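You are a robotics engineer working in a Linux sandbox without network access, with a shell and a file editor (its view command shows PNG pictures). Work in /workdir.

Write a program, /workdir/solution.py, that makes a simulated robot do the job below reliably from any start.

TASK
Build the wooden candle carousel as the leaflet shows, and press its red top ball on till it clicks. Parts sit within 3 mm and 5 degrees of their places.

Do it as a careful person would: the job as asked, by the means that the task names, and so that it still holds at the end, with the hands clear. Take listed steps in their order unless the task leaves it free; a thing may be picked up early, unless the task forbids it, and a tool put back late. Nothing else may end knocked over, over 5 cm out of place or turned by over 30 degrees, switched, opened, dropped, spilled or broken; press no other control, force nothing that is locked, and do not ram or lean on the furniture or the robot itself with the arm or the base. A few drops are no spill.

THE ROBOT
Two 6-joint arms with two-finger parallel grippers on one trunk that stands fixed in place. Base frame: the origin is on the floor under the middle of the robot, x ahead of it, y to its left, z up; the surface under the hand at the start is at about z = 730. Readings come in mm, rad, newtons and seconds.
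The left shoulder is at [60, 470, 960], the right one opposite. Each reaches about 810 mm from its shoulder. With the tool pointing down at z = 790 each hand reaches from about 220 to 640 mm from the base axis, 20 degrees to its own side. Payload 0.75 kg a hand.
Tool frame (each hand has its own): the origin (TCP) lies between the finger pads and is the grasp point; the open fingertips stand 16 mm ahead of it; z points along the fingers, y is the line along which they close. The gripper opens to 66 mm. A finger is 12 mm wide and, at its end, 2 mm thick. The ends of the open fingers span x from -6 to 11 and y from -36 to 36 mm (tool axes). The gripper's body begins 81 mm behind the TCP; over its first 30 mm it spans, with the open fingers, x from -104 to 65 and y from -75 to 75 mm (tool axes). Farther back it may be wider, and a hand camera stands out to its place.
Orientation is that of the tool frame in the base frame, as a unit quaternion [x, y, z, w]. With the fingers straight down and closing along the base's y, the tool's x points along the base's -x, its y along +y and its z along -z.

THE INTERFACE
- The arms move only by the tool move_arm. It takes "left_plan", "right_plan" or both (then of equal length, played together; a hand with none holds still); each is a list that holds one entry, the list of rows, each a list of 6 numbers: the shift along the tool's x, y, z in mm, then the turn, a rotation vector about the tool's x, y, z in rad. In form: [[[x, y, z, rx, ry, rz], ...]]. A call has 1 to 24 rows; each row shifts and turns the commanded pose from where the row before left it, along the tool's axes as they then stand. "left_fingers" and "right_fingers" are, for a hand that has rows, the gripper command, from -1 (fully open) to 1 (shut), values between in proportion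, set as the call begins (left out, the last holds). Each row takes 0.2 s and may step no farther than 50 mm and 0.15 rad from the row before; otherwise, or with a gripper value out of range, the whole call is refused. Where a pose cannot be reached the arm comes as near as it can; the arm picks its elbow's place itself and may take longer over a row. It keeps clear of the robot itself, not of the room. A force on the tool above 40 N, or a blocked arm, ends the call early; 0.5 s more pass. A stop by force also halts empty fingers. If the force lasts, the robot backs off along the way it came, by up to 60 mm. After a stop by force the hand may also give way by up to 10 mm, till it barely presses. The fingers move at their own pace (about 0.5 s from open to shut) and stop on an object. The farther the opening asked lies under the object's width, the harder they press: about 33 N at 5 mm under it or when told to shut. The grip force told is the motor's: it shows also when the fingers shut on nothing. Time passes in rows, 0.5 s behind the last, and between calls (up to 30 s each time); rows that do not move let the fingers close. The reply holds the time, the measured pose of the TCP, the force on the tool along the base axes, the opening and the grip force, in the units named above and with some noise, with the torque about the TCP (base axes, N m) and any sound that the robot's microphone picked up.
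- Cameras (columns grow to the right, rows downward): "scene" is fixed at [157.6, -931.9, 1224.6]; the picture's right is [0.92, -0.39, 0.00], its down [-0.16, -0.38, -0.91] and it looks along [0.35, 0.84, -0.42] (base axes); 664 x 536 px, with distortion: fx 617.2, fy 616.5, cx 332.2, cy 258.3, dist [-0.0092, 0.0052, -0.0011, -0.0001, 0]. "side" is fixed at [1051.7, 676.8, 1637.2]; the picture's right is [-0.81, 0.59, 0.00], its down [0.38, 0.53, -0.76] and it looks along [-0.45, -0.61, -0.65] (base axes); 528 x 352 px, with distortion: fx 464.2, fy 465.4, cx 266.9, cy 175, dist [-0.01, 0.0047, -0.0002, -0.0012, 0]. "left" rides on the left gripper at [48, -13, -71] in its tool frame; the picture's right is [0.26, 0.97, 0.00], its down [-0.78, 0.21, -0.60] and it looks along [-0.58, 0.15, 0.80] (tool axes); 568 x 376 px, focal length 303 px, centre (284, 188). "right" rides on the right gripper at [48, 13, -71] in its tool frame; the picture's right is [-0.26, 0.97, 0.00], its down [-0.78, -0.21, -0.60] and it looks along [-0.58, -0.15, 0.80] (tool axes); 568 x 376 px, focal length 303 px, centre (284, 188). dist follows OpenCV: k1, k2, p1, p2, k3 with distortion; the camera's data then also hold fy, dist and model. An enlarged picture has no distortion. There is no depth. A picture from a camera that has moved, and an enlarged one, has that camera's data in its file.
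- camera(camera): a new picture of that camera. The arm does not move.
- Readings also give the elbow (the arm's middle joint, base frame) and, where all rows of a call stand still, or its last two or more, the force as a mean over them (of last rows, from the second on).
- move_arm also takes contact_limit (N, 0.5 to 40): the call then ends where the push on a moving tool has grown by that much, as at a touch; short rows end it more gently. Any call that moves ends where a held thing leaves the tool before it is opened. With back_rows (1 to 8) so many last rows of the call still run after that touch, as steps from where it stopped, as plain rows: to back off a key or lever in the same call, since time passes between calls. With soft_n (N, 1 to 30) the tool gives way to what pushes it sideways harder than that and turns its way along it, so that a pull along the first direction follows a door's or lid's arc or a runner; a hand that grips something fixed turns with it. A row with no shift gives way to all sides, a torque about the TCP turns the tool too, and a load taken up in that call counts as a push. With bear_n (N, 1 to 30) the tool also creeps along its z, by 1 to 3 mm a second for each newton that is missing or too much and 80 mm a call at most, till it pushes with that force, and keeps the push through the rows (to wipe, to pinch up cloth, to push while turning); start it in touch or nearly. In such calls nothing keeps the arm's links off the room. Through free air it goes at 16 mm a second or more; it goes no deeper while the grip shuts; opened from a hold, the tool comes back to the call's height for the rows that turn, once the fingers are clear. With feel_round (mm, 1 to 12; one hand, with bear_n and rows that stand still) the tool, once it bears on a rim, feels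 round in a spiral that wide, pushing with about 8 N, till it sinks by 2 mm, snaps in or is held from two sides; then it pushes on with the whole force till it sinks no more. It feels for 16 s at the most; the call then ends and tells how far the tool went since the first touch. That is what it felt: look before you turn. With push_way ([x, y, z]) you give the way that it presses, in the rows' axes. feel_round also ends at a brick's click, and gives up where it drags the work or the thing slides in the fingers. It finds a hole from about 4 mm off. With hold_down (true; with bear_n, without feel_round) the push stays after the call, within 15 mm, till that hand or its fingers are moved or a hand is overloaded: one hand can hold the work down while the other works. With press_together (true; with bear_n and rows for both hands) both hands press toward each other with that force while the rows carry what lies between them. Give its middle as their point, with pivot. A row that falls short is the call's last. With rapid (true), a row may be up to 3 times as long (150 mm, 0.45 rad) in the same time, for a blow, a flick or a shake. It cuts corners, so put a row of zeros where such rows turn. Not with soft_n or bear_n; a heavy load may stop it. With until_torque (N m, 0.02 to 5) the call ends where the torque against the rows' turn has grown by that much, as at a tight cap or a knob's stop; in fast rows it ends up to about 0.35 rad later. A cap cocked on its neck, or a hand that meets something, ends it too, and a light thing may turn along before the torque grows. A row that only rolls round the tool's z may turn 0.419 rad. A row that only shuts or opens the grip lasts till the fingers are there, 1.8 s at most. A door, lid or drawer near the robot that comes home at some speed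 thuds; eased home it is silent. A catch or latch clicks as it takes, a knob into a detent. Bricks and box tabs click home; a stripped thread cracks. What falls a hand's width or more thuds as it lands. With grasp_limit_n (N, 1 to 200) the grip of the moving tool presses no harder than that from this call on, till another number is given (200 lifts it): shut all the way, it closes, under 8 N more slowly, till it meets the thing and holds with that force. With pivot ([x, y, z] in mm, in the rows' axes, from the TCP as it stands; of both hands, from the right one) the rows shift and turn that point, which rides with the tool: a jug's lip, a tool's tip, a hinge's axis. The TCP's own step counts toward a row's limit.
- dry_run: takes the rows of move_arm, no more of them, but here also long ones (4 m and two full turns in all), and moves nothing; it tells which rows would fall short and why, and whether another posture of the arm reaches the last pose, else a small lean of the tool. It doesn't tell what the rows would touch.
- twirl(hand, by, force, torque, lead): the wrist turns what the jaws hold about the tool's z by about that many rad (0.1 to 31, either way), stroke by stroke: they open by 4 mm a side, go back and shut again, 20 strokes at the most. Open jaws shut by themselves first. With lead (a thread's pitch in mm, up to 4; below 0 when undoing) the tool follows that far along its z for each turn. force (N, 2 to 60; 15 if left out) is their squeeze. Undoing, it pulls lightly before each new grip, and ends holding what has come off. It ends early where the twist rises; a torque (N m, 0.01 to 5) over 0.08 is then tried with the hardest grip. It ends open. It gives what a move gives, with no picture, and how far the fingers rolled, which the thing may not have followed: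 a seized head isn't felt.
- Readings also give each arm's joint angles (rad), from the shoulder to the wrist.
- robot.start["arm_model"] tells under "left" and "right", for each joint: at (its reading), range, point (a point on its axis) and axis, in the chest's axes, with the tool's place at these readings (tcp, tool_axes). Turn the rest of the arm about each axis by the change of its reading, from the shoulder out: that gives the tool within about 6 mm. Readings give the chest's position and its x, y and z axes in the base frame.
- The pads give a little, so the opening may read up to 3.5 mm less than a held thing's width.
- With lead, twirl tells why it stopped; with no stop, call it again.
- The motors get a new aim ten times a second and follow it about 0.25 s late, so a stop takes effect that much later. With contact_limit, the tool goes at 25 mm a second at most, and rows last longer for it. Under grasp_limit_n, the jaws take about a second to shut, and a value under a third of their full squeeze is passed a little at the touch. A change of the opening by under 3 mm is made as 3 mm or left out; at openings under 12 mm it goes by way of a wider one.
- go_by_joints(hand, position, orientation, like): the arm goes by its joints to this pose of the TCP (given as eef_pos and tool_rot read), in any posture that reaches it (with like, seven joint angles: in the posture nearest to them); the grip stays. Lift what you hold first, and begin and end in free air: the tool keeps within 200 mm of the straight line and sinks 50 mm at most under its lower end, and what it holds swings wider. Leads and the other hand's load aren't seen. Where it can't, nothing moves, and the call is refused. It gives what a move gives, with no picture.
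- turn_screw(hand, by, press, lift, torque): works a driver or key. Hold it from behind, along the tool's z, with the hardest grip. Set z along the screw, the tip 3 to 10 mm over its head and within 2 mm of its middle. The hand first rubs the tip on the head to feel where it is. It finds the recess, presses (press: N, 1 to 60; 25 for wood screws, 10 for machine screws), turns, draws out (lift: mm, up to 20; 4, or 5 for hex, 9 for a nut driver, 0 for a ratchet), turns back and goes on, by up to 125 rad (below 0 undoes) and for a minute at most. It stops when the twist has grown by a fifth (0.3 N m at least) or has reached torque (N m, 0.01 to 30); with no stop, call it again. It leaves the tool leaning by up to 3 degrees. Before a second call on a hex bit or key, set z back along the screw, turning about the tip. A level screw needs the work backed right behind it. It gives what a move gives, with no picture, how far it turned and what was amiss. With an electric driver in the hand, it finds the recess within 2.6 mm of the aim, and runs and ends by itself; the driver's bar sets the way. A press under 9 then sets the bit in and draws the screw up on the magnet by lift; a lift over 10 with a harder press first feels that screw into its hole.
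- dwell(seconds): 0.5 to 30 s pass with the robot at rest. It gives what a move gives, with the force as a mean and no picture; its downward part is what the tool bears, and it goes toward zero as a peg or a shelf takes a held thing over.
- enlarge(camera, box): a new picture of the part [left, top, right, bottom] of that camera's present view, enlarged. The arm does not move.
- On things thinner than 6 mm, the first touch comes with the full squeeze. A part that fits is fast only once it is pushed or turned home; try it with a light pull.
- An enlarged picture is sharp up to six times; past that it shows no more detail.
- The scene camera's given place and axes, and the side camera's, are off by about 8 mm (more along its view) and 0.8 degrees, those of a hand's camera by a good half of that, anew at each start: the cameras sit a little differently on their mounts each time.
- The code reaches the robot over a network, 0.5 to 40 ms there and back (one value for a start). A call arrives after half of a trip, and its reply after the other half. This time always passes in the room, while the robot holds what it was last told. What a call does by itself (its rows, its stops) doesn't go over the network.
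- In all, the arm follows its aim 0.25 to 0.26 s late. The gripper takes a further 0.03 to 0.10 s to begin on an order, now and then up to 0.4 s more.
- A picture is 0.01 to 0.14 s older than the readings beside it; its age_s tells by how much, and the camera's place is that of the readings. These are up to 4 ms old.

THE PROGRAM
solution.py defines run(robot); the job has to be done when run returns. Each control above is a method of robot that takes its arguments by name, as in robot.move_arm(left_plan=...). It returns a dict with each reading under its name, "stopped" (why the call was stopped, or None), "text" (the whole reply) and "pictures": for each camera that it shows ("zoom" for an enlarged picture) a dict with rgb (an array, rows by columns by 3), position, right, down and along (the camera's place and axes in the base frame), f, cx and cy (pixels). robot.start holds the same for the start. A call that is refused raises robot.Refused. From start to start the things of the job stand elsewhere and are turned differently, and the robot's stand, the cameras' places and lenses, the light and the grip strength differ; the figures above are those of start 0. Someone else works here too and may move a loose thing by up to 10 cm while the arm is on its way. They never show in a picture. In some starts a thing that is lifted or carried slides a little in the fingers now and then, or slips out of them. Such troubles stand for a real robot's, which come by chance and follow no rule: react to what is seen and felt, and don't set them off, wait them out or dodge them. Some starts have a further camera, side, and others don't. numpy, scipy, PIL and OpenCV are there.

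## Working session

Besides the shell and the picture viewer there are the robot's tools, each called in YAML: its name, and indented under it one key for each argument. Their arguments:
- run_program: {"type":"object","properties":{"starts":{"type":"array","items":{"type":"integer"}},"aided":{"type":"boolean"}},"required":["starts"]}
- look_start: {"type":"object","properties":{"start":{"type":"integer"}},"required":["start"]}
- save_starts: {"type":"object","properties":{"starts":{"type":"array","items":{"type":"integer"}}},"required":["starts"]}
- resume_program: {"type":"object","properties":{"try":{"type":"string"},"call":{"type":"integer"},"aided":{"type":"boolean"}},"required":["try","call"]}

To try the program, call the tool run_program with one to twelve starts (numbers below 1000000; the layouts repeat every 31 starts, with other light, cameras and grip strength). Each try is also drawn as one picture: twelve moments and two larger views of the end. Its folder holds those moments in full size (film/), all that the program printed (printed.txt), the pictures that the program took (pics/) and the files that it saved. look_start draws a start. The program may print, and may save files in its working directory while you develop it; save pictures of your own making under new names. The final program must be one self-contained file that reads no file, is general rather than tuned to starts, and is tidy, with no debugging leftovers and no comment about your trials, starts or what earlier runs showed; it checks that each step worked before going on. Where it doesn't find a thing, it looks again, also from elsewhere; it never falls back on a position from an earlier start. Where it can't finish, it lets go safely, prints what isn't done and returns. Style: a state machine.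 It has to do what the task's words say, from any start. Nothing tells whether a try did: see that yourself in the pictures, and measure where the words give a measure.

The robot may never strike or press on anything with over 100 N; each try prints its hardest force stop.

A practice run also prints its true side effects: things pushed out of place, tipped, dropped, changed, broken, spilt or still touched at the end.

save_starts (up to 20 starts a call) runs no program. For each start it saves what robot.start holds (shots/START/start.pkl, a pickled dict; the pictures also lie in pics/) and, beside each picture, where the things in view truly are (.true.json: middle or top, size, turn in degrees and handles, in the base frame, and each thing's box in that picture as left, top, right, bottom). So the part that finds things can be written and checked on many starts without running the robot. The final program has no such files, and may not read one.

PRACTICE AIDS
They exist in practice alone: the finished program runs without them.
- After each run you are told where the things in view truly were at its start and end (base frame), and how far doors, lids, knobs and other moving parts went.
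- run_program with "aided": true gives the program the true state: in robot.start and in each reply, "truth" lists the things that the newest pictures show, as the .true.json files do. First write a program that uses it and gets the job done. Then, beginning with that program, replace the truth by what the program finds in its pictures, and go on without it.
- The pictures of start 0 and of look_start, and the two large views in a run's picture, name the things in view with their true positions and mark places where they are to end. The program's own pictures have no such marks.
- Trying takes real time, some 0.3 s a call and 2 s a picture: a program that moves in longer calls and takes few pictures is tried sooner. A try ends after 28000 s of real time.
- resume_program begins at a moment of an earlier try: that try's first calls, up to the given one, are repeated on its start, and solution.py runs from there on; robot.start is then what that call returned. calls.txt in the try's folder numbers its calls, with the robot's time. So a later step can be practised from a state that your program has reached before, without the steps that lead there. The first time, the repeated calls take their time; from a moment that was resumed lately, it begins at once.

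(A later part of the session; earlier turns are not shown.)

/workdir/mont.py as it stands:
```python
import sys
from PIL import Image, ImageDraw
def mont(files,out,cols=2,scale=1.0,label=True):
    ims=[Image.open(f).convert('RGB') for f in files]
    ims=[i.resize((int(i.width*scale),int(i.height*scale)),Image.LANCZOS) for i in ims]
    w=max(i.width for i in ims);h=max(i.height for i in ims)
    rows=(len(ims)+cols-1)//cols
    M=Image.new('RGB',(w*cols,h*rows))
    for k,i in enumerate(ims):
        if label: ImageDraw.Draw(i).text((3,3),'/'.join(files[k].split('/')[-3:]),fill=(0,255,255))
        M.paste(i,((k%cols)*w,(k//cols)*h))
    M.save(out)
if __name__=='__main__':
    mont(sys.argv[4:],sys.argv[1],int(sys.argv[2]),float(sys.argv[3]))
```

```bash
cd /workdir && cat dev/e_arm.py dev/f_space.py
```

```text
# ---------------------------------------------------------------- the arms

SHOULDERS = {"left": np.array([60.0, 470, 960]), "right": np.array([60.0, -470, 960])}
TIP, PAD_X, OPEN = 16.0, 3.5, 66.0      # fingertips ahead of the TCP, their middle beside it, widest opening


def finger_section(depth):
    """A finger's extent at a depth behind its tip: along x, and outward from the tip's inner face."""
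    return (np.interp(depth, [0, 66, 89], [-1.4, -28.5, -20]), np.interp(depth, [0, 48, 66, 89], [8.4, 18, 27.5, 20]),
            0.11 * depth, np.interp(depth, [0, 46, 76], [1.6, 23, 27.5]))


def finger_shape(side):
    """The front of a finger as its own camera sees it."""
    sections = [(depth, finger_section(depth)) for depth in (0, 40)]
    shape = Shape().solid([(x, side * y, 14.5 - depth) for depth, s in sections for x in s[:2] for y in s[2:]], BLACK)
    shape.edges = shape.edges[shape.edges[:, 2] > -24]
    shape.edges[:, 13] = OUTLINE
    return shape.done()


def hand_spheres():
    """Spheres (x, y, z, radius) that fill the shut hand, and the way each one moves as the fingers open."""
    rows = []
    for depth in (1, 3.5, 6.5, 10, 14.5, 20, 27, 36, 48, 62, 78):
        x0, x1, y0, y1 = finger_section(depth)
        r = (y1 - y0) / 2
        for x in np.linspace(x0 + 0.8 * r, x1 - 0.8 * r, 4 if depth < 7 or depth > 50 else 3):
            rows += [(x, side * (y0 + r), TIP - depth, r, side) for side in (-1, 1)]
    rows += [(x, y, -87, 16, 0) for x in (-8, 8) for y in np.linspace(-63, 63, 7)]
    rows += [(x, side * y, z, r, 0) for side in (-1, 1) for x, y, z, r in
             [(-26, 18, -100, 16), (22, 16, -96, 14), (52, 16, -86, 13), (-80, 8, -120, 21), (-97, 8, -110, 20)]]
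    rows += [(-10, 0, -120, 30, 0), (-52, 0, -122, 20, 0), (0, 0, -160, 40, 0), (0, 0, -200, 40, 0)]
    return np.array(rows)


HAND_SPHERES = hand_spheres()
FOREARM_STOPS, UPPER_ARM_STOPS = np.linspace(0, 0.85, 7)[:, None], np.linspace(0, 0.8, 5)[:, None]
RADII = np.r_[HAND_SPHERES[:, 3], [36] * len(FOREARM_STOPS), [48] * len(UPPER_ARM_STOPS)]
STIFFNESS = np.array([43, 265, 227, 10.4, 37, 10.4])              # of the joints, in N m a rad
PLAY_OF_JOINTS = np.array([3.1, 12.3, 5.3, 3.4, 4.4, 4.5]) / 1000   # half of each one's dead band, unloaded
JITTER = np.repeat([0.8, 0.0025], 3)                              # of the pose at which the motors aim
JOINT_SETS = np.column_stack(grid(*[[0, 1]] * 6))[1:]
LOCAL_SPREAD = np.array([0.9, 0.9, 0.9, 0.003, 0.003, 0.003])    # what the calibration leaves unexplained


def hand_points(width):
    return HAND_SPHERES[:, :3] + np.outer(HAND_SPHERES[:, 4], Y) * width / 2


def picture_pose(picture):
    R = Rotation.from_matrix(np.c_[picture["right"], picture["down"], picture["along"]]).as_matrix()
    return pose(picture["position"], R)


class Setback(Exception):
    """A step did not go as planned."""


class Blocked(Setback):
    """There is no way to a posture."""


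class Stopped(Setback):
    """A move ended early."""

    def __init__(self, why, arm):
        super().__init__(why)
        self.arm = arm


class Arm:
    """One arm: where its hand truly is, and moves that allow for the friction in its joints."""

    # Calibration: joint offsets, the shift and turn of the arm's root, and those of the hand on the wrist.
    SPREAD = np.r_[[0.02, 0.015, 0.015, 0.06, 0.03, 0.035], [15, 15, 4], [0.008] * 3, [1.0] * 3, [0.008] * 3]
    # Servo: the shift and turn of the true command from the one reckoned, and each joint's play and bias.
    SERVO_SPREAD = np.r_[[3] * 3, [0.006] * 3, [0.001, 0.003, 0.002, 0.001, 0.001, 0.001], [0.0005, 0.003, 0.002, 0.002, 0.002, 0.001]]

    def __init__(self, robot, hand):
        self.robot, self.hand, self.shoulder = robot, hand, SHOULDERS[hand]
        self.errors, self.doubt = np.zeros(18), np.diag(self.SPREAD ** 2)
        self.outlooks = []                             # postures from which it has looked over the table
        self.touch_up = np.eye(4)                      # what the latest pictures added to the calibration
        self.read(robot.start)
        self.way = np.zeros(6)                         # which way each joint is being driven
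        self.play, self.bias, self.servo_doubt = PLAY_OF_JOINTS.copy(), np.zeros(6), np.diag(self.SERVO_SPREAD ** 2)
        self.command = self.q + 0.8 * self.lead(self.q, 0)
        self.mount = inv(forward(self.shoulder, self.q)) @ picture_pose(robot.start["pictures"][hand])
        self.hold = None                               # how it holds a part
        self.trail = np.array([self.q])                # the postures of its latest move
        self.clicked = False                           # whether a click was heard during its moves

    @property
    def held(self):
        return self.hold and self.hold.part

    @property
    def grip(self):
        """The held part's pose in the tool's frame."""
        return inv(self.hold.T)

    def read(self, reply):
        """Takes the joint angles from a reply, sharpened by the finer reading of the tool's pose."""
        q = np.delete(reply[self.hand + "_joint angles"], 2) * MIRROR[self.hand]
        T = pose(reply[self.hand + "_eef_pos"], Rotation.from_quat(reply[self.hand + "_tool_rot"]).as_matrix())
        weight = 1 / np.repeat([0.08, 0.0007], 3)
        A = np.vstack([jacobian(self.shoulder, q) * weight[:, None], np.eye(6) / 0.0006])
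        miss = step_between(forward(self.shoulder, q), T, T[:3, 3]) * weight
        self.q = q + np.linalg.lstsq(A, np.r_[miss, np.zeros(6)], rcond=None)[0]
        self.width = reply[self.hand + "_width"]

    # ---- where the hand is

    def model(self, q, errors):
        flange = nudged(forward(self.shoulder, q + errors[..., :6]), errors[..., 6:12], self.shoulder)
        return flange @ pose(errors[..., 12:15], turn(errors[..., 15:]))

    def slopes(self, q, about):
        """How the tool's pose, taken about a point, changes with each calibration value."""
        varied = self.model(q, self.errors + 1e-5 * np.eye(18))
        return step_between(self.model(q, self.errors), varied, about).T / 1e-5

    @property
    def tool(self):
        return self.touch_up @ self.model(self.q, self.errors)

    def solve(self, T):
        """The joint readings at which the tool has these poses."""
        wrist = pose(self.errors[12:15], turn(self.errors[15:]))
        root = self.touch_up @ nudged(np.eye(4), self.errors[6:12], self.shoulder)
        return inverse(self.shoulder, inv(root) @ T @ inv(wrist)) - self.errors[:6]

    def strain(self, q):
        """How awkward postures are: 0 when easy, about 1 for each joint near its limit, infinite beyond."""
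        wrist_out = UPPER_ARM * np.sin(q[..., 1:2] + UPPER_BEND) + FOREARM * np.sin(q[..., 1:2] + q[..., 2:3])
        room = np.concatenate([np.minimum(q - Q_MIN, Q_MAX - q) / [0.3, 0.2, 0.65, 0.5, 0.4, 0.5], wrist_out / 100 - 1.1], -1)
        with np.errstate(invalid="ignore"):
            cost = np.maximum(1 - room, 0) ** 2 @ [2, 2, 6, 2, 2, 2, 2] + 0.03 * q[..., 3] ** 2 + 0.01 * q[..., 5] ** 2
            return np.where(np.all(room > 0.08, -1), cost, np.inf)

    def points(self, q, width):
        """The centres of the spheres that fill the arm, in one posture or many."""
        _, joints, _ = chain(self.shoulder, q + self.errors[:6])
        root, elbow, wrist = (joints[..., k:k + 1, :] + self.errors[6:9] for k in (0, 2, 3))
        hand = apply(self.touch_up @ self.model(q, self.errors), hand_points(width))
        return np.concatenate([hand, elbow + FOREARM_STOPS * (wrist - elbow), root + UPPER_ARM_STOPS * (elbow - root)], -2)

    def spheres(self):
        return np.c_[self.points(self.q, self.width), RADII]

    def camera(self):
        """The prior on the pose of the hand's camera."""
        body, about = Body(self.hand, None, self.tool @ self.mount), self.tool[:3, 3]
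        J = self.slopes(self.q, about)
        prior = Prior(body, 0, 0, about)
        prior.root = np.linalg.cholesky(J @ self.doubt @ J.T + np.diag(LOCAL_SPREAD ** 2))
        return prior

    def sighted(self, prior):
        """Takes the camera's fitted pose as true for the moves that follow, and betters the calibration by it."""
        camera, before = prior.body, self.errors
        J = self.slopes(self.q, prior.about)
        expected = J @ self.doubt @ J.T + np.diag(LOCAL_SPREAD ** 2)
        gain = self.doubt @ J.T @ np.linalg.inv(expected)
        for _ in range(3):
            miss = step_between(self.model(self.q, self.errors) @ self.mount, camera.T, prior.about)
            self.errors = before + gain @ (miss + J @ (self.errors - before))
        self.doubt = self.doubt - gain @ (expected - camera.spread) @ gain.T + np.diag((0.015 * self.SPREAD) ** 2)
        self.touch_up = camera.T @ inv(self.model(self.q, self.errors) @ self.mount)

    # ---- moves

    def lead(self, q, way):
        """How far the command must lie from each joint to drive it this way, or with 0 to leave it at rest."""
        T, points, axes = chain(self.shoulder, q)
        weights = [(7.8, (points[1] + points[2]) / 2, 2), (6.9, (points[2] + points[3]) / 2, 3), (2.9, points[3], 4),
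                   (7.4, apply(T, [-15, 0, -115]), 6)]
        load = sum(w * np.cross(axes, points - p)[:, 2] * (np.arange(6) < n) for w, p, n in weights) / 1000
        return way * (self.play + abs(load) * [0, 0.001, 0.0007, 0, 0, 0]) - load * [0, 0.0031, 0.0013, 0.011, 0.0035, 0] + self.bias

    def learn(self, driven):
        """Betters the servo's values by where the driven joints have come to."""
        J = jacobian(self.shoulder, self.command)
        to_joints = np.linalg.inv(J)
        about_shoulder = np.eye(6)
        about_shoulder[:3, 3:] = np.cross(np.eye(3), forward(self.shoulder, self.command)[:3, 3] - self.shoulder).T
        H = np.c_[to_joints @ about_shoulder, -np.diag(self.way), -np.eye(6)]
        noise = (to_joints * JITTER ** 2) @ to_joints.T + 1e-6 * np.eye(6)
        miss = (self.q + self.lead(self.q, self.way) - self.command)[driven]
        expected = (H @ self.servo_doubt @ H.T + noise)[np.ix_(driven, driven)]
        if miss @ np.linalg.solve(expected, miss) < 60:
            gain = self.servo_doubt @ H[driven].T @ np.linalg.inv(expected)
            change = gain @ miss
            self.command, self.play, self.bias = self.command + H[:, :6] @ change[:6], self.play + change[6:12], self.bias + change[12:]
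            self.servo_doubt = self.servo_doubt - gain @ expected @ gain.T
        self.servo_doubt += np.diag((0.05 * self.SERVO_SPREAD) ** 2)

    def send(self, commands, **options):
        """Takes the command through these joint angles, one row each."""
        for k in range(0, len(commands), 24):
            batch = commands[k:k + 24]
            poses = forward(self.shoulder, np.vstack([self.command, batch]))
            steps = inv(poses[:-1]) @ poses[1:]
            rows = np.c_[steps[:, :3, 3], rotvec(steps[:, :3, :3])]
            reply = self.robot.move_arm(**{self.hand + "_plan": [rows.tolist()]}, **options)
            self.read(reply)
            said(self, reply)  #dev
            self.command, self.clicked = batch[-1].copy(), self.clicked or "click" in reply["text"]
            if reply["stopped"] or "out of reach" in reply["text"]:
                self.command, self.servo_doubt = self.q.copy(), np.diag((2 * self.SERVO_SPREAD) ** 2)
                raise Stopped(f"the {self.hand} arm stopped: {reply['stopped'] or 'out of reach'}", self)

    def follow(self, path, pace=44.0, free=True, **options):
        """Moves the joints from where they are through the given readings, at most `pace` mm a row."""
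        path = np.vstack([self.q, path])
        poses = forward(self.shoulder, path)
        between = step_between(poses[:-1], poses[1:], poses[:-1, :3, 3])
        effort = np.max([np.linalg.norm(between[:, :3], axis=1) / pace, np.linalg.norm(between[:, 3:], axis=1) / 0.11,
                         abs(np.diff(path, axis=0)).max(1) / 0.14], 0)
        along = np.r_[0, np.cumsum(effort + 1e-9)]
        stops = np.linspace(0, along[-1], int(along[-1]) + 2)
        path = np.column_stack([np.interp(stops, along, joint) for joint in path.T])
        steps = np.diff(path, axis=0)
        ways = np.sign(steps) * (abs(steps) > 0.0004 / len(steps))
        leads = np.array([self.lead(q, way) for q, way in zip(path[1:], ways)])
        slack = leads[0] - (self.command - self.q)
        commands = np.vstack([self.command + 0.8 * slack, path[1:] + leads])[int(len(steps) == 1):]
        self.trail, self.way = path, ways[-1]
        self.send(self.within_rows(commands), **options)
        logged(self, path, 1, free)  #dev
        driven = self.way * (path[-1] - path[max(len(path) - 4, 0)]) > 0.0025
        if free and driven.any():
            self.learn(driven)

    def retreat(self):
        """Goes back a little along a move that ended early."""
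        reached = np.argmin(np.linalg.norm(self.trail - self.q, axis=1))
        self.follow(self.trail[[max(reached - 1, 0), max(reached - 2, 0)]], 12.0, False)

    def within_rows(self, commands):
        """The same commands, with any step that is too long for a row split up."""
        commands = np.vstack([self.command, commands])
        poses = forward(self.shoulder, commands)
        steps = step_between(poses[:-1], poses[1:], poses[:-1, :3, 3])
        counts = np.maximum(np.linalg.norm(steps[:, :3], axis=1) / 49, np.linalg.norm(steps[:, 3:], axis=1) / 0.147)
        return np.vstack([np.linspace(a, b, int(n) + 2)[1:] for a, b, n in zip(commands, commands[1:], counts)])

    def line(self, start, goal):
        """Joint readings along the straight way between two poses of the tool."""
        step = step_between(start, goal, start[:3, 3])
        count = int(np.linalg.norm(step * [1, 1, 1, 100, 100, 100]) / 6) + 2
        return self.solve(nudged(start, np.linspace(0, 1, count)[1:, None] * step, start[:3, 3]))

    def glide(self, goal, pace=12.0, **options):
        """Moves the tool straight to a pose nearby."""
        path = self.line(self.tool, goal)
        if not np.all((path > Q_MIN - 0.04) & (path < Q_MAX + 0.04)) or abs(np.diff(np.vstack([self.q, path]), axis=0)).max() > 0.5:
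            raise Setback(f"the {self.hand} arm cannot reach there")
        self.follow(path, pace, **options)

    def edge(self, goal, point, free=True):
        """One short move toward a pose, true at a point that rides with the tool.

        Only those joints are driven that do more good than their jitter does harm; friction holds the rest."""
        here, weight = apply(self.tool @ inv(goal), point), np.array([1, 1, 0.6, 45, 45, 45])
        J = self.slopes(self.q, here)[:, :6] * weight[:, None] * JOINT_SETS[:, None]
        low, high = np.clip(Q_MIN - self.q, -0.2, 0), np.clip(Q_MAX - self.q, 0, 0.2)
        miss, steps, cure = step_between(self.tool, goal, here) * weight, 0, np.linalg.pinv(J, 1e-3)
        for _ in range(2):
            steps = np.clip(steps + (cure @ miss[..., None])[..., 0], low, high)
            miss = step_between(self.touch_up @ self.model(self.q + steps, self.errors), goal, point) * weight
        jitter = np.sum((J @ np.linalg.inv(jacobian(self.shoulder, self.q)) * JITTER) ** 2, (1, 2))
        doubt = np.sum(np.sum(J ** 2, 1) * (self.play * np.where(steps * self.way > 0, 0.1, 0.3)) ** 2, 1)
        best = np.argmin(np.sum(miss ** 2, 1) + 0.6 * jitter + doubt + 0.03 * JOINT_SETS.sum(1))
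        self.follow([self.q + steps[best]], 8.0, free)

    def reach(self, goal, point, within):
        """Glides to a pose, and edges on while a point that rides with the tool misses its place."""
        self.glide(goal, 8.0)
        for _ in range(3):
            if np.linalg.norm(apply(self.tool @ inv(goal), point) - point) > within:
                self.edge(goal, point)

    def push(self, force, point, rows=5):
        """Leans on a point with a force (N) for a moment."""
        J = jacobian(self.shoulder, self.q)
        lean = J.T @ np.r_[force, np.cross(point - self.tool[:3, 3], force)] / 1000 / STIFFNESS
        pressed = self.q + self.lead(self.q, np.clip(lean / 0.004, -1, 1)) + lean
        self.trail = np.array([self.q])
        self.send(self.within_rows(np.vstack([np.linspace(self.command, pressed, rows), pressed, pressed])))
        self.send(self.within_rows(np.linspace(pressed, self.q + self.lead(self.q, 0), 3)))

    def fingers(self, width, rows=1):
        """Sets the opening while the arm stands still; 0 shuts the fingers on what is between them."""
        self.send(np.tile(self.command, (rows, 1)), **self.opening(width))

    def opening(self, width):
        return {self.hand + "_fingers": float(np.clip(1 - 2 * width / OPEN, -1, 1))}


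# ---------------------------------------------------------------- free space

REST = np.array([0.0, -0.55, 1.65, 0.0, 1.5, 0.0])
ROBOT_STAND = np.column_stack(grid(np.arange(0, 161, 20), np.arange(-600, 601, 20), [790, 835]))
# Far from the fingertips the hand's place is less sure, so a gap there counts for less.
SURENESS = 1 / (1 + np.r_[np.linalg.norm(HAND_SPHERES[:, :3] - TIP * Z, axis=1), [250] * (len(RADII) - len(HAND_SPHERES))] / 100)


class Space:
    """The room as it stands, for one arm to move in."""

    def __init__(self, room, arm, without=(), mind_other_arm=True):
        self.room, self.arm = room, arm
        other = room.other(arm)
        bodies = [b for b in room.bodies() if b is not arm.held and b not in without]
        self.cloud = cKDTree(np.vstack([apply(b.T, b.shape.skin) for b in bodies] + [ROBOT_STAND]))
        self.spheres = other.spheres() if mind_other_arm else np.c_[other.points(REST, OPEN), RADII]

    def gaps(self, points, radii):
        """How far spheres lie from the things, the table and the other arm."""
        flat, radii = points.reshape(-1, 3), np.broadcast_to(radii, points.shape[:-1]).ravel()
        gap = np.minimum(self.cloud.query(flat, distance_upper_bound=90)[0], flat[:, 2] + 1 - self.room.floor(flat, radii))
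        near = cdist(flat, self.spheres[-16:, :3]).min(1) < 260
        if near.any():
            gap[near] = np.minimum(gap[near], (cdist(flat[near], self.spheres[:, :3]) - self.spheres[:, 3]).min(1))
        return (gap - radii).reshape(points.shape[:-1])

    def clearance(self, q, width, load=None):
        """The least gap (mm) round the arm, and round the points of a load in its tool's frame, in each posture."""
        points = self.arm.points(q, width)
        gap = (self.gaps(points, RADII) * SURENESS).min(-1)
        bracket, forearm = points[..., len(HAND_SPHERES) - 14:len(HAND_SPHERES) - 4, None, :], points[..., None, -9:-5, :]
        gap = np.minimum(gap, np.linalg.norm(bracket - forearm, axis=-1).min((-1, -2)) - 48)
        if load is not None:
            gap = np.minimum(gap, self.gaps(apply(self.arm.touch_up @ self.arm.model(q, self.arm.errors), load), 2.0).min(-1))
        return gap

    def route(self, goal, width, margin=12.0):
        """Postures that lead from the arm's present one to the goal with room to spare."""
        arm = self.arm
        load = None if arm.held is None else apply(arm.grip, arm.held.shape.skin[::4])
        nodes = [arm.q, goal, REST]
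        for q in (arm.q, goal, (arm.q + goal) / 2):
            T = arm.model(q, arm.errors)
            nodes += [q + lift * np.array([0, -1, bend, 0, 0, 0]) for lift in (0.15, 0.35, 0.6) for bend in (0, 1)]
            nodes += [arm.solve(shifted(T, d)) for d in (50 * Z, 110 * Z, -60 * T[:3, 2], 60 * (Z - T[:3, 2]))]
        nodes = np.array(nodes[:2] + [q for q in nodes[2:] if np.isfinite(arm.strain(q))])
        gaps = self.clearance(nodes, width, load)
        keep = (gaps > margin) | (np.arange(len(nodes)) < 2)
        nodes, needs = nodes[keep], np.minimum(gaps[keep] - 1.0, margin)
        places = arm.model(nodes, arm.errors)[:, :3, 3]
        lengths = np.maximum(cdist(places, places), 300 * cdist(nodes, nodes, "chebyshev")) + 25
        clear = set()
        while True:
            total, previous = dijkstra(lengths, indices=0, return_predecessors=True)
            if np.isinf(total[1]):
                raise Blocked(f"no free way for the {arm.hand} arm")
            chain_back = [1]
            while chain_back[-1]:
                chain_back.append(previous[chain_back[-1]])
            for a, b in zip(chain_back[1:], chain_back):
                share = np.linspace(0, 1, int(lengths[a, b] / 10))
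                need = np.minimum(np.minimum(needs[a] + 0.1 * share * lengths[a, b], needs[b] + 0.1 * (1 - share) * lengths[a, b]), margin)
                if (a, b) not in clear and np.any(self.clearance(nodes[a] + np.outer(share, nodes[b] - nodes[a]), width, load) < need):
                    lengths[a, b] = lengths[b, a] = np.inf
                    break
                clear.add((a, b))
            else:
                stops = nodes[chain_back[::-1]]
                return np.vstack([np.linspace(a, b, 12)[1:] for a, b in zip(stops, stops[1:])])
```

```bash
cd /workdir && cat dev/g_room.py
```

```text
# ---------------------------------------------------------------- the room

FINGERS = {side: finger_shape(side) for side in (-1, 1)}
FURNITURE = {"stand tray": (-20, -252, 0), "rack tray": (-20, 252, 0), "leaflet": (172, 191, 0)}   # beside the base
TRAYS = ("stand tray", "rack tray")
SIGHT = unit([0, -0.27, 1])          # the direction in a hand's camera that the fingers leave free
FLAT = np.array([1, 1, 1e-3])        # spreads of a thing that stands on the table: shifts, and turns
UPRIGHT = np.array([1e-4, 1e-4, 1])
ROTORS = {"turntable": 120 * DEG, "hub": 60 * DEG}      # what spins, and the turn that repeats it


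class Room:
    """What is known of the things and the cameras, and the looking that keeps it up to date."""

    def __init__(self, robot):
        self.robot = robot
        self.arms = [Arm(robot, hand) for hand in HANDS]
        self.lenses = robot.start["pictures"]
        self.fixed = [Body(name, None, picture_pose(picture)) for name, picture in self.lenses.items() if name not in HANDS]
        self.base, self.furniture, self.parts = None, {}, []

    def other(self, arm):
        return self.arms[1 - self.arms.index(arm)]

    def bodies(self):
        """Everything known, with what is held placed by its hand."""
        for arm in self.arms:
            if arm.held is not None:
                arm.held.T = arm.tool @ arm.grip
        return [self.base, *self.furniture.values(), *self.parts]

    def built(self, kind):
        """The built-in things of a kind."""
        return [self.base] if kind == "base" else [part for part in self.parts if part.name == kind and part.place]

    def riders(self, host):
        """The built-in parts that move with a thing."""
        direct = [part for part in self.parts if part.place and part.place.host == host.name]
        return direct + [rider for part in direct for rider in self.riders(part)]

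    def fast_on(self, host):
        """The built-in parts that cannot turn apart from a thing."""
        return [part for part in self.parts if part.place and part.place.host == host.name and part.name not in ROTORS]

    def spin(self, rotor, angle):
        """Notes that a rotor has turned."""
        Prior(rotor, 0, 0, riders=self.riders(rotor)).put(nudged(rotor.T, np.r_[0, 0, 0, angle * Z], rotor.p))

    def askew(self, rotor):
        """How far a rotor is turned from how the leaflet shows it."""
        return wrap(heading(inv(self.base.T) @ rotor.T) - ROTORS[rotor.name] / 2, ROTORS[rotor.name])

    def seat(self, place):
        """The pose of a part in this place."""
        return self.built(place.host)[0].T @ place.T

    def sits(self, part, place):
        """Whether a part sits in a place. A vane droops in its slot, and the hub rocks under the vanes."""
        local = inv(self.seat(place)) @ part.T
        lean = {"vane": 7.5, "hub": 5.5}.get(part.name, 4.0) * DEG
        return np.linalg.norm(local[:3, 3]) < 2.6 and angle_between(local[:3, 2], Z) < lean

    def floor(self, points, margin=0.0):
        """The height of the table or the tray under each point."""
        height = np.full(len(points), TABLE)
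        for name in TRAYS:
            local = abs(apply(inv(self.furniture[name].T), points))
            height[np.maximum(local[:, 0] - 150, local[:, 1] - 130) < margin + 1] += TRAY_TOP
        height[np.linalg.norm((points - self.base.p)[:, :2], axis=1) < 90] += BASE_TOP
        return height

    def travel(self, arm, goal, width=None, without=(), alone=False):
        """Takes an arm to a posture by a free way. If it is to be alone there, the other arm makes room."""
        other, opening = self.other(arm), max(arm.width, width or 0)
        if not np.all(np.isfinite(goal)):
            raise Blocked(f"the {arm.hand} arm cannot reach there")
        if alone and (cdist(arm.points(goal, OPEN), other.points(other.q, OPEN)) - RADII - RADII[:, None]).min() < 45:
            self.travel(other, REST)
        arm.touch_up = np.eye(4)
        try:
            path = Space(self, arm, without).route(goal, opening)
        except Blocked:
            if not alone:
                raise
            self.travel(other, REST)
            path = Space(self, arm, without).route(goal, opening, 6.0)
        arm.follow(path, 44.0 if arm.held is None else 32.0, **({} if width is None else arm.opening(width)))

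    def come_clear(self, arm):
        """Frees a hand that has stopped close to something: an empty one opens and backs off, a full one rises."""
        if arm.hold is None and Space(self, arm).clearance(arm.q, arm.width) < 4:
            arm.fingers(min(arm.width + 12, OPEN), 3)
            arm.glide(arm.tool @ pose(-30 * Z), 8.0)
        for _ in range(3):
            if arm.hold and Space(self, arm).clearance(arm.q, arm.width, apply(arm.grip, arm.held.shape.skin)) < 3:
                arm.glide(shifted(arm.tool, 20 * Z), 5.0)

    # ---- pictures

    def shoot(self, camera, middle=None, radius=None):
        """A view from a camera: all that it sees, or enlarged round a point."""
        lens = self.lenses[camera.name]
        at = half = np.array(lens["rgb"].shape[1::-1]) / 2
        if middle is not None:
            local = apply(inv(camera.T), middle)
            whole, half = 2 * half, half * np.clip(lens["f"] * radius / local[2] / half[1], 1 / 6, 1)
            at = np.clip([lens["cx"], lens["cy"]] + lens["f"] * local[:2] / local[2], half, whole - half)
        box = np.r_[at - half, at + half].round().astype(int).tolist()
        picture = self.robot.enlarge(camera=camera.name, box=box)["pictures"]["zoom"]
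        return View(picture, camera, np.vstack([arm.spheres() for arm in self.arms]))

    def framed(self, camera, point):
        lens, local = self.lenses[camera.name], apply(inv(camera.T), point)
        return np.all(abs(lens["f"] * local[:2]) < np.multiply([lens["cx"], lens["cy"]], local[2]))

    def in_sight(self, eye, points, spheres, bodies):
        """The share of the points that no sphere and no body hides from an eye."""
        rays, to = points - eye, spheres[:, :3] - eye
        along = np.clip(rays @ to.T / np.sum(rays ** 2, 1)[:, None], 0, 1)
        apart = np.linalg.norm(along[..., None] * rays[:, None] - to, axis=2) - spheres[:, 3]
        hidden = (apart[:, np.linalg.norm(to, axis=1) > 25] < 1).any(1)
        for body in bodies:
            back = inv(body.T)
            hidden |= body.shape.hides(apply(back, eye), apply(back, points), 1.0)
        return 1 - hidden.mean()

    def fixed_views(self, middle, radius, points, without=()):
        """Enlarged views, and priors, from those fixed cameras that can see enough of the points."""
        spheres = np.vstack([arm.spheres() for arm in self.arms])
        bodies = [b for b in self.bodies() if b not in without]
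        views, priors = [], []
        for fixed in self.fixed:
            if self.framed(fixed, middle) and self.in_sight(fixed.p, points, spheres, bodies) > 0.4:
                camera = Body(fixed.name, None, fixed.T)
                views.append(self.shoot(camera, middle, radius))
                priors.append(Prior(camera, 0.4, 0.002, self.base.p))
        return views, priors

    def viewpoints(self, arm, target, distances, elevations):
        """Postures in which the arm's camera looks at a target; with the eye's place and the strain of each."""
        distance, elevation, azimuth, roll = grid(distances, np.multiply(elevations, DEG), np.arange(24) * 15 * DEG, np.arange(8) * 45 * DEG)
        eyes = target + polar(distance * np.cos(elevation), azimuth, distance * np.sin(elevation))
        R = axis_turn(2, azimuth) @ axis_turn(1, -np.pi / 2 - elevation) @ axis_turn(2, roll) @ swing(SIGHT, Z)
        q = arm.solve(pose(eyes, R) @ inv(arm.mount))
        strain = arm.strain(q)
        keep = np.isfinite(strain)
        return q[keep], eyes[keep], strain[keep]

    # ---- getting to know the room

    def find_mount(self, arm):
        """Finds where a hand's camera sits, from the outlines of the fingers."""
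        camera = Body(arm.hand, None, arm.mount)
        prior = Prior(camera, 4.5, 0.008)
        for width in (OPEN, 24, OPEN):
            if abs(arm.width - width) > 2:
                arm.fingers(width, 3)
            view = View(self.robot.camera(camera=arm.hand)["pictures"][arm.hand], camera)
            fingers = [Body("finger", shape, pose(side * arm.width / 2 * Y)) for side, shape in FINGERS.items()]
            if camera.spread is None:
                hunt([view], fingers, prior, fingers, 3000)
            refine([view], fingers, [prior], fingers, (10, 6, 3))
            prior = Prior(camera, 0, 0)
            prior.root = np.linalg.cholesky(camera.spread * 2)
        arm.mount = camera.T
        return agreement([view], fingers, fingers)[0]

    def find_base(self, camera):
        """Finds the base, the trays and the leaflet with a fixed camera, and tells how well they agree."""
        guess = np.array([480, -70, TABLE])
        self.base = Body("base", SHAPES["base"], pose(guess))
        self.furniture = {name: Body(name, SHAPES[name], pose(guess + at)) for name, at in FURNITURE.items()}
        bodies, given = self.bodies(), camera.T.copy()
        wide = self.shoot(camera)
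        hunt([wide], bodies, Prior(camera, [70, 90, 4], [0.005, 0.005, 0.04], guess), draws=8000)
        hunt([wide], [self.base], Prior(camera, [10, 10, 2], [0.003, 0.003, 0.03], guess))
        fit = self.place_camera(camera)
        step, about = step_between(camera.T, given, camera.p) * [1, 1, 0, 0, 0, 1], camera.p
        for body in [camera] + bodies:
            body.T = nudged(body.T, step, about)
        return fit

    def place_camera(self, camera):
        """Fits a fixed camera to the base, and tells how well it agrees."""
        close, bodies = self.shoot(camera, self.base.middle, 125), self.bodies()
        for shift, tilt in (([12, 12, 45], 0.016), ([2, 2, 25], 0.016)):
            prior = Prior(camera, shift, tilt, self.base.p, camera.T[:3, :3])
            hunt([close], [self.base], prior, bodies, 4000)
            refine([close], [self.base], [prior], bodies, (10, 5, 3))
        return agreement([close], [self.base], bodies)[0]

    def follow_base(self):
        """Finds the base again, with all that is built on it, if it has been moved."""
        views, bodies = [self.shoot(camera, self.base.middle, 260) for camera in self.fixed], self.bodies()
        work = [self.base, *self.riders(self.base)]
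        before, best = self.base.T, (agreement(views, work, bodies)[0], self.base.T)
        for angle in np.array([0, -25, 25, -50, 50]) * DEG:
            if best[0] < SURE:
                Prior(self.base, 0, 0, riders=work[1:]).put(before @ spin(angle))
                for shift, tilt in ((55, 0.12), (6, 0.05)):
                    prior = Prior(self.base, shift * FLAT, tilt * UPRIGHT, riders=work[1:])
                    hunt(views, work, prior, bodies, 4000)
                refine(views, work, [prior], bodies)
                best = max(best, (agreement(views, work, bodies)[0], self.base.T), key=first)
        Prior(self.base, 0, 0, riders=work[1:]).put(best[1])

    def fixed_survey(self):
        """Views of the whole table from the fixed cameras."""
        return [self.shoot(camera, apply(self.base.T, [20, y, 40]), 210) for camera in self.fixed for y in (-260, 0, 260)]

    def place_furniture(self, views):
        bodies = self.bodies()
        for body in self.furniture.values():
            hunt(views, [body], Prior(body, 9 * FLAT, 0.025 * UPRIGHT), bodies)
        self.adjust(views)

    def adjust(self, views):
        """Fits the cameras of the views, the furniture and the loose parts together."""
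        bodies = self.bodies()
        priors = [Prior(camera, 3, 0.006, self.base.p) for camera in dict.fromkeys(view.camera for view in views)]
        priors += [Prior(body, 4, 0.015) if name == "leaflet" else Prior(body, 4 * FLAT, 0.015 * UPRIGHT)
                   for name, body in self.furniture.items()]
        refine(views, bodies, priors + [Prior(part, 1.5, 0.03) for part in self.parts], bodies, (6, 3, 3))

    def overlook(self, arm, target):
        """Takes a hand high over a place, in a new posture, and returns its views from there."""
        q, eyes, cost = self.viewpoints(arm, target, [300, 380], [50, 65, 80])
        cost += (eyes[:, 2] < 1020) * 10 + 0.1 * abs(q - arm.q).max(1)
        for earlier in arm.outlooks:
            cost += 1.5 * np.exp(-np.sum(((q - earlier) / [0.5, 1, 1, 0.7, 1, 1.5]) ** 2, 1))
        space = Space(self, arm)
        for k in np.argsort(cost)[:200]:
            if arm.points(q[k], OPEN)[:, 2].min() > 945 and space.clearance(q[k], OPEN) > 15:
                self.travel(arm, q[k], OPEN)
                break
        arm.outlooks.append(arm.q)
        prior, bodies = arm.camera(), self.bodies()
        views = [self.shoot(prior.body), self.shoot(prior.body, target, 140)]
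        hunt(views[:1], bodies, prior, bodies, 4000)
        refine(views, bodies, [prior], bodies, (8, 5, 3, 3))
        if agreement(views[:1], bodies, bodies)[0] < 0.4:
            return []
        arm.sighted(prior)
        return views
```

```bash
cd /workdir && cat dev/j_skill.py
```

```text
# ---------------------------------------------------------------- looking closely

SWINGS = [(0, 0.25), (0.4, 0), (0, 0.5), (0.9, 0), (1.5, 0)]       # of a held part: between the pads, and about its own x


class Look:
    """Pictures of a part and a spot by it from the fixed cameras and some hands, and what they tell."""

    def __init__(self, room, arms, part, spot):
        self.room, self.part, self.bodies = room, part, room.bodies()
        self.others = [body for body in self.bodies if body is not part and all(body is not arm.held for arm in room.arms)]
        radius = part.shape.radius + np.linalg.norm(part.middle - spot) / 3 + 25
        self.views, self.cameras = room.fixed_views((2 * part.middle + spot) / 3, radius, apply(part.T, part.shape.skin[::5]), [part])
        self.wide, self.hands = list(self.views), {arm: arm.camera() for arm in arms}
        for arm, prior in self.hands.items():
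            wide = room.shoot(prior.body)
            hunt([wide], self.others, prior, self.bodies, 800)
            refine([wide], self.others, [prior], self.bodies, (8, 4))
            if arm.held is part:
                part.T = prior.body.T @ inv(arm.mount) @ arm.grip
            self.views += [wide] + [room.shoot(prior.body, spot, 45)] * bool(room.framed(prior.body, spot))
            self.wide.append(wide)
            self.cameras.append(prior)

    def work_priors(self):
        """How far the built-in things may have stirred, each with what sits fast on it."""
        room = self.room
        hosts = [host for host in room.built("turntable") + room.built("hub") if host is not self.part]
        riders = {host: [part for part in room.fast_on(host) if part is not self.part] for host in [room.base] + hosts}
        return ([Prior(room.base, FLAT, 0.015 * UPRIGHT, riders=riders[room.base])]
                + [Prior(host, [1, 1, 0.5], [0.01, 0.01, 0.06], host.p, riders=riders[host]) for host in hosts])

    def fit(self, *priors):
        """Fits the part within the first of its priors that serves, and all else with it; tells whether it is there."""
        part, best, work = self.part, (-1, None, None), self.work_priors()
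        for prior in work[1:]:
            if agreement(self.views, prior.group, self.bodies)[0] < 0.8:
                rocked = Prior(prior.body, 1, [0.06, 0.06, 0.15], prior.about, riders=prior.group[1:])
                hunt(self.wide, prior.group, rocked, self.bodies, 1600)
                refine(self.views, prior.group, [rocked], self.bodies, (10, 5))
        for prior in priors:
            hunt(self.wide, prior.group, prior, self.bodies, 1600)
            refine(self.views, prior.group, [prior], self.bodies, (10, 5))
            best = max(best, (agreement(self.views, prior.group, self.bodies)[0], part.T, prior), key=first)
            if best[0] > SURE:
                break
        prior = best[2]
        prior.put(best[1])
        refine(self.views, self.others + [part], self.cameras + self.work_priors() + [prior], self.bodies, (8, 4, 3))
        looked(self)  #dev
        if agreement(self.views, [part], self.bodies)[0] < FOUND:
            return False
        if self.belied([self.room.base]):
            raise Setback("the base is no longer where it was")
        for arm, camera in self.hands.items():
            arm.sighted(camera)
            if arm.held is part:
                arm.hold.T = inv(part.T) @ arm.tool
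        return True

    def fit_held(self, arm):
        """Finds the part where it now lies between the fingers, also if it has slid or swung there."""
        part, before = self.part, self.part.T
        tool = before @ arm.hold.T
        pad, axes = apply(tool, arm.hold.pad), tool[:3, :3]
        priors = [Prior(part, [2, 1.5, 2], [0.025, 0.06, 0.025], pad, axes)]
        for swung, rolled in [(0, 0)] + [(side * a, side * b) for a, b in SWINGS for side in (-1, 1)]:
            part.T = nudged(before, np.r_[0, 0, 0, swung * axes[:, 1] + rolled * before[:3, 0]], pad)
            priors.append(Prior(part, [7, 2, 7], [0.06, 0.2, 0.06], pad, axes))
        part.T = before
        if not self.fit(*priors):
            raise Setback(f"the {part.name} is not in the {arm.hand} hand as it should be")

    def belied(self, bodies):
        """Those of the bodies that the pictures should show well, and do not."""
        found = [(body, *agreement(self.wide, [body], self.bodies)) for body in bodies]
        return [body for body, share, length in found if share < GONE and length > body.shape.radius * 2 + 100]


def watch(room, arm, spot, points, tools):
    """Takes a hand to where its camera sees the points by a spot, clear of the other at work. Tells if it could."""
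    worker = room.other(arm)
    busy = np.vstack([np.c_[worker.points(q, OPEN / 2), RADII] for q in worker.solve(np.array(tools))])
    q, eyes, cost = room.viewpoints(arm, spot + 8 * Z, [150, 200, 270], [10, 25, 40, 55])
    camera = Body(arm.hand, None, arm.tool @ arm.mount)
    if angle_between(spot - camera.p, camera.T[:3, :3] @ SIGHT) < 0.2:
        q, eyes, cost = np.vstack([q, arm.q]), np.vstack([eyes, camera.p]), np.r_[cost, -0.5]
    across = unit((eyes - spot)[:, :2]) @ unit(((tools[0] @ worker.mount)[:3, 3] - spot)[:2])
    cost += np.linalg.norm(eyes - spot, axis=1) / 200 + 0.6 * across ** 2 + 0.15 * abs(q - arm.q).max(1)
    order = np.argsort(cost)[:400]
    space = Space(room, arm)
    space.spheres = busy[np.isfinite(busy).all(1)]
    order = order[space.clearance(q[order], arm.width) > 18]
    bodies = [body for body in room.bodies() if body is not worker.held]
    seen = {}
    for k in order:
        eye = tuple(eyes[k].round())
        if eye not in seen:
            seen[eye] = room.in_sight(eyes[k], points, busy[:len(RADII)], bodies)
        cost[k] += 4 * (1 - seen[eye])
    for k in order[np.argsort(cost[order])][:5]:
        try:
            if np.any(q[k] != arm.q):
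                room.travel(arm, q[k])
            return True
        except Blocked:
            continue
    return False


# ---------------------------------------------------------------- handling

def approach(room, hold):
    """Brings the open fingers round a part that lies, sits or is held out, steering by the cameras."""
    arm, part, other = hold.arm, hold.part, room.other(hold.arm)
    passed = other.held is part
    room.bodies()
    room.travel(arm, arm.solve(hold.tool @ pose(-STAND_OFF * Z)), hold.opened, alone=not passed)
    look = Look(room, [arm, other] if passed else [arm], part, apply(hold.tool, hold.pad))
    if passed:
        look.fit_held(other)
    elif not look.fit(Prior(part, 1.5, 0.02), Prior(part, [5, 5, 2], 0.08)):
        raise Setback(f"the {part.name} is no longer where it was")
    pad = apply(hold.tool, hold.pad)
    arm.reach(hold.tool @ pose(-18 * Z), pad - 18 * hold.tool[:3, 2], 2.5)
    arm.reach(hold.tool, pad, 1.2)
    note("at grasp", miss(arm.tool, hold.tool, pad))  #dev


def grasp(room, hold):
    approach(room, hold)
    hold.arm.fingers(0, 4)
    note("width", hold.arm.width, "of", hold.width)  #dev
    if not hold.width - 5 < hold.arm.width < hold.width + 2.5:
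        let_go(room, hold)
        raise Setback(f"the {hold.arm.hand} hand missed the {hold.part.name}")


def let_go(room, hold):
    """Opens a hand and draws it back from a part."""
    arm = hold.arm
    room.bodies()
    arm.hold = None
    arm.fingers(hold.opened, 3)
    arm.glide(arm.tool @ pose(-STAND_OFF * Z), 8.0)


def lift(room, hold):
    """Raises a grasped part out of where it lay, and sees how it hangs in the hand."""
    arm, part = hold.arm, hold.part
    arm.hold, part.place = hold, None
    arm.glide(shifted(arm.tool, 14 * Z), 4.0)
    arm.glide(shifted(arm.tool, (LIFT - 14) * Z), 10.0)
    room.bodies()
    Look(room, [arm], part, part.middle).fit_held(arm)


def hand_over(room, hold, posture, onward):
    """Passes a part from one hand to the other."""
    room.travel(hold.arm, posture, alone=True)
    grasp(room, onward)
    onward.arm.hold = onward
    let_go(room, hold)
    Look(room, room.arms, hold.part, hold.part.middle).fit_held(onward.arm)


def lay_down(room, hold):
    """Lays a held part on a tray."""
    arm, part, tool = hold.arm, hold.part, best_lay(room, hold)
    room.travel(arm, arm.solve(shifted(tool, LIFT * Z)), alone=True)
    room.bodies()
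    Look(room, [arm], part, part.middle).fit(Prior(part, 2, 0.05))
    tool = shifted(arm.tool, (room.floor(part.middle[None])[0] + 1.5 - apply(part.T, part.shape.skin)[:, 2].min()) * Z)
    arm.glide(tool, 4.0, free=False)
    let_go(room, hold)


def turn_rotor(room, rotor, angle, hold):
    """Turns the turntable or the hub. A vane is only cradled, so that the hand cannot lift it from its slot."""
    arm, sweep = hold.arm, angle
    if hold.part.name == "vane":
        approach(room, hold)
        arm.fingers(hold.width + 2.5, 3)
        sweep += np.sign(angle) * 1.25 / np.linalg.norm((apply(arm.tool, hold.pad) - rotor.p)[:2])
    else:
        grasp(room, hold)
    steps = np.outer(np.linspace(0, sweep, 25)[1:], np.r_[0, 0, 0, Z])
    arm.follow(arm.solve(nudged(arm.tool, steps, rotor.p)), 6.0)
    room.spin(rotor, angle)
    let_go(room, hold)
    riders = room.fast_on(rotor)
    if not Look(room, [arm], rotor, rotor.middle).fit(*(Prior(rotor, 1.5, [0.03, 0.03, spread], rotor.p, riders=riders) for spread in (0.1, 0.35))):
        raise Setback(f"the {rotor.name} is not turned as it should be")
    note("EV turned", angle / DEG, [room.askew(r) / DEG for r in room.built("turntable") + room.built("hub")])  #dev


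FEET = {"frame": polar(SOCKET_RING, THIRDS), "vane": np.array([[-5.0, 0, -11], [5, 0, -11]])}     # what has to find a hole
PUSHES = {"tree": [], "vane": [2, 4], "ball": [4, 9, 15, 21, 26, 30, 33]}                       # what it is given where it sticks (N)


class Fitting:
    """Builds the part in a hand into a place, with the other hand looking on."""

    def __init__(self, room, arm, place, turned):
        self.room, self.arm, self.place, self.turned = room, arm, place, turned
        self.hold, self.part, self.eyes = arm.hold, arm.held, [arm]
        self.feet = FEET.get(place.kind, np.zeros((1, 3)))
        self.pushes = list(PUSHES.get(place.kind, [3, 6, 12, 22]))
        self.enough = 2.5 if place.kind == "tree" else 1.0         # from this height it drops home

    def target(self, height):
        """The part's pose at a height over its place, upright even while what bears it rocks."""
        seat = self.room.seat(self.place) @ pose(height * Z) @ self.turned
        return pose(seat[:3, 3], swing(seat[:3, 2], Z) @ seat[:3, :3])

    def tool(self, height):
        return self.target(height) @ self.hold.T

    def foot(self, height):
        return apply(self.target(height), self.feet.mean(0))

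    def misses(self):
        self.room.bodies()
        return apply(inv(self.room.seat(self.place) @ self.turned) @ self.part.T, self.feet) - self.feet

    @property
    def aside(self):
        return np.linalg.norm(self.misses()[:, :2], axis=1).max()

    @property
    def height(self):
        return self.misses()[:, 2].mean()

    @property
    def home(self):
        if self.part.name == "ball":
            return self.arm.clicked and self.height < 2.5
        return self.height < self.enough and self.aside < 2

    def look(self):
        Look(self.room, self.eyes, self.part, self.foot(self.place.gates[-1])).fit_held(self.arm)
        note("  seen", miss(self.part.T, self.target(self.height), self.foot(self.height)), self.aside, self.height, "host tilt", angle_between(self.room.seat(self.place)[:3, 2], Z) / DEG)  #dev

    def step(self, height, free):
        self.arm.edge(self.tool(height), self.foot(height), free)
        note("  step", height, self.aside, self.height)  #dev

    def arrive(self):
        room, arm, top = self.room, self.arm, self.place.depth + HOVER
        room.travel(arm, arm.solve(self.tool(top)), alone=True)
        mouth = self.foot(self.place.gates[-1])
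        points = mouth + np.vstack([polar(7, SIXTHS, z) for z in (2, 10, 20)])
        tools = [self.tool(self.place.depth), self.tool(top), self.tool(0), self.tool(0) @ pose(-STAND_OFF * Z)]
        if watch(room, room.other(arm), mouth, points, tools):
            self.eyes = room.arms
        arm.clicked = False

    def thread(self, gate):
        """Brings the part in line just over a gate; if it was seen close to that, goes on through."""
        near = self.height < gate + 7 and self.aside < 2
        for _ in range(6):
            if self.height > gate + 5.5:
                self.step(max(self.height - 8, gate + 3), True)
        for _ in range(4):
            if self.aside > 0.7:
                self.step(np.clip(self.height, gate + 2, gate + 4), self.height > gate + 1)
        for _ in range(3):
            if near and self.aside < 1.3 and self.height > gate - 3:
                self.step(min(self.height - 2.5, gate - 3.5), False)

    def sink(self):
        """Lowers the threaded part, and pushes it where it sticks."""
        stalls = 0
        while stalls < 2 and self.height > self.enough and self.aside < 2.5:
            before = self.height
            self.step(max(before - 4, self.enough - 2), False)
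            stalls += self.height > before - 0.7
        if self.pushes and not self.home and (stalls == 2 or self.height <= self.enough):
            note("push", self.pushes[0])  #dev
            self.arm.push(-self.pushes.pop(0) * Z, self.foot(self.height))

    def run(self):
        self.arrive()
        for _ in range(16):
            self.look()
            gates = [gate for gate in self.place.gates if gate < self.height + 2.5]
            if self.home:
                return
            if gates or self.aside > 2.5:
                self.thread(max(gates, default=self.place.gates[-1]))
            else:
                self.sink()
        raise Setback(f"the {self.part.name} does not go in")

    def leave(self):
        """Lets go, and checks that the part sits and that the rest has stayed."""
        room, part = self.room, self.part
        let_go(room, self.hold)
        part.place = self.place
        look = Look(room, self.eyes, part, part.p)
        there = look.fit(Prior(part, 1.5, 0.04), Prior(part, 4, 0.15))
        note("built", miss(inv(room.seat(self.place) @ self.turned) @ part.T, np.eye(4), np.zeros(3)), there)  #dev
        if not there or not room.sits(part, self.place):
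            raise Setback(f"the {part.name} does not sit in its place")
        for other in look.belied(room.parts):
            raise Setback(f"a {other.name} is no longer where it was")
```

```bash
cd /workdir && ls runs/024_start17/pics | awk -F_ '$1>=925 && $1<=952' | tr '\n' ' '; ./py mont.py tmp/m.png 1 0.8 runs/024_start17/look0931.jpg runs/024_start17/look0942.jpg runs/024_start17/look0951.jpg 2>&1 | tail -1
```

```text
925_zoom.json 925_zoom.png 926_zoom.json 926_zoom.png 930_zoom.json 930_zoom.png 931_zoom.json 931_zoom.png 932_zoom.json 932_zoom.png 933_zoom.json 933_zoom.png 934_zoom.json 934_zoom.png 935_zoom.json 935_zoom.png 939_zoom.json 939_zoom.png 940_zoom.json 940_zoom.png 941_zoom.json 941_zoom.png 942_zoom.json 942_zoom.png 943_zoom.json 943_zoom.png 944_zoom.json 944_zoom.png 951_zoom.json 951_zoom.png 952_zoom.json 952_zoom.png 
```

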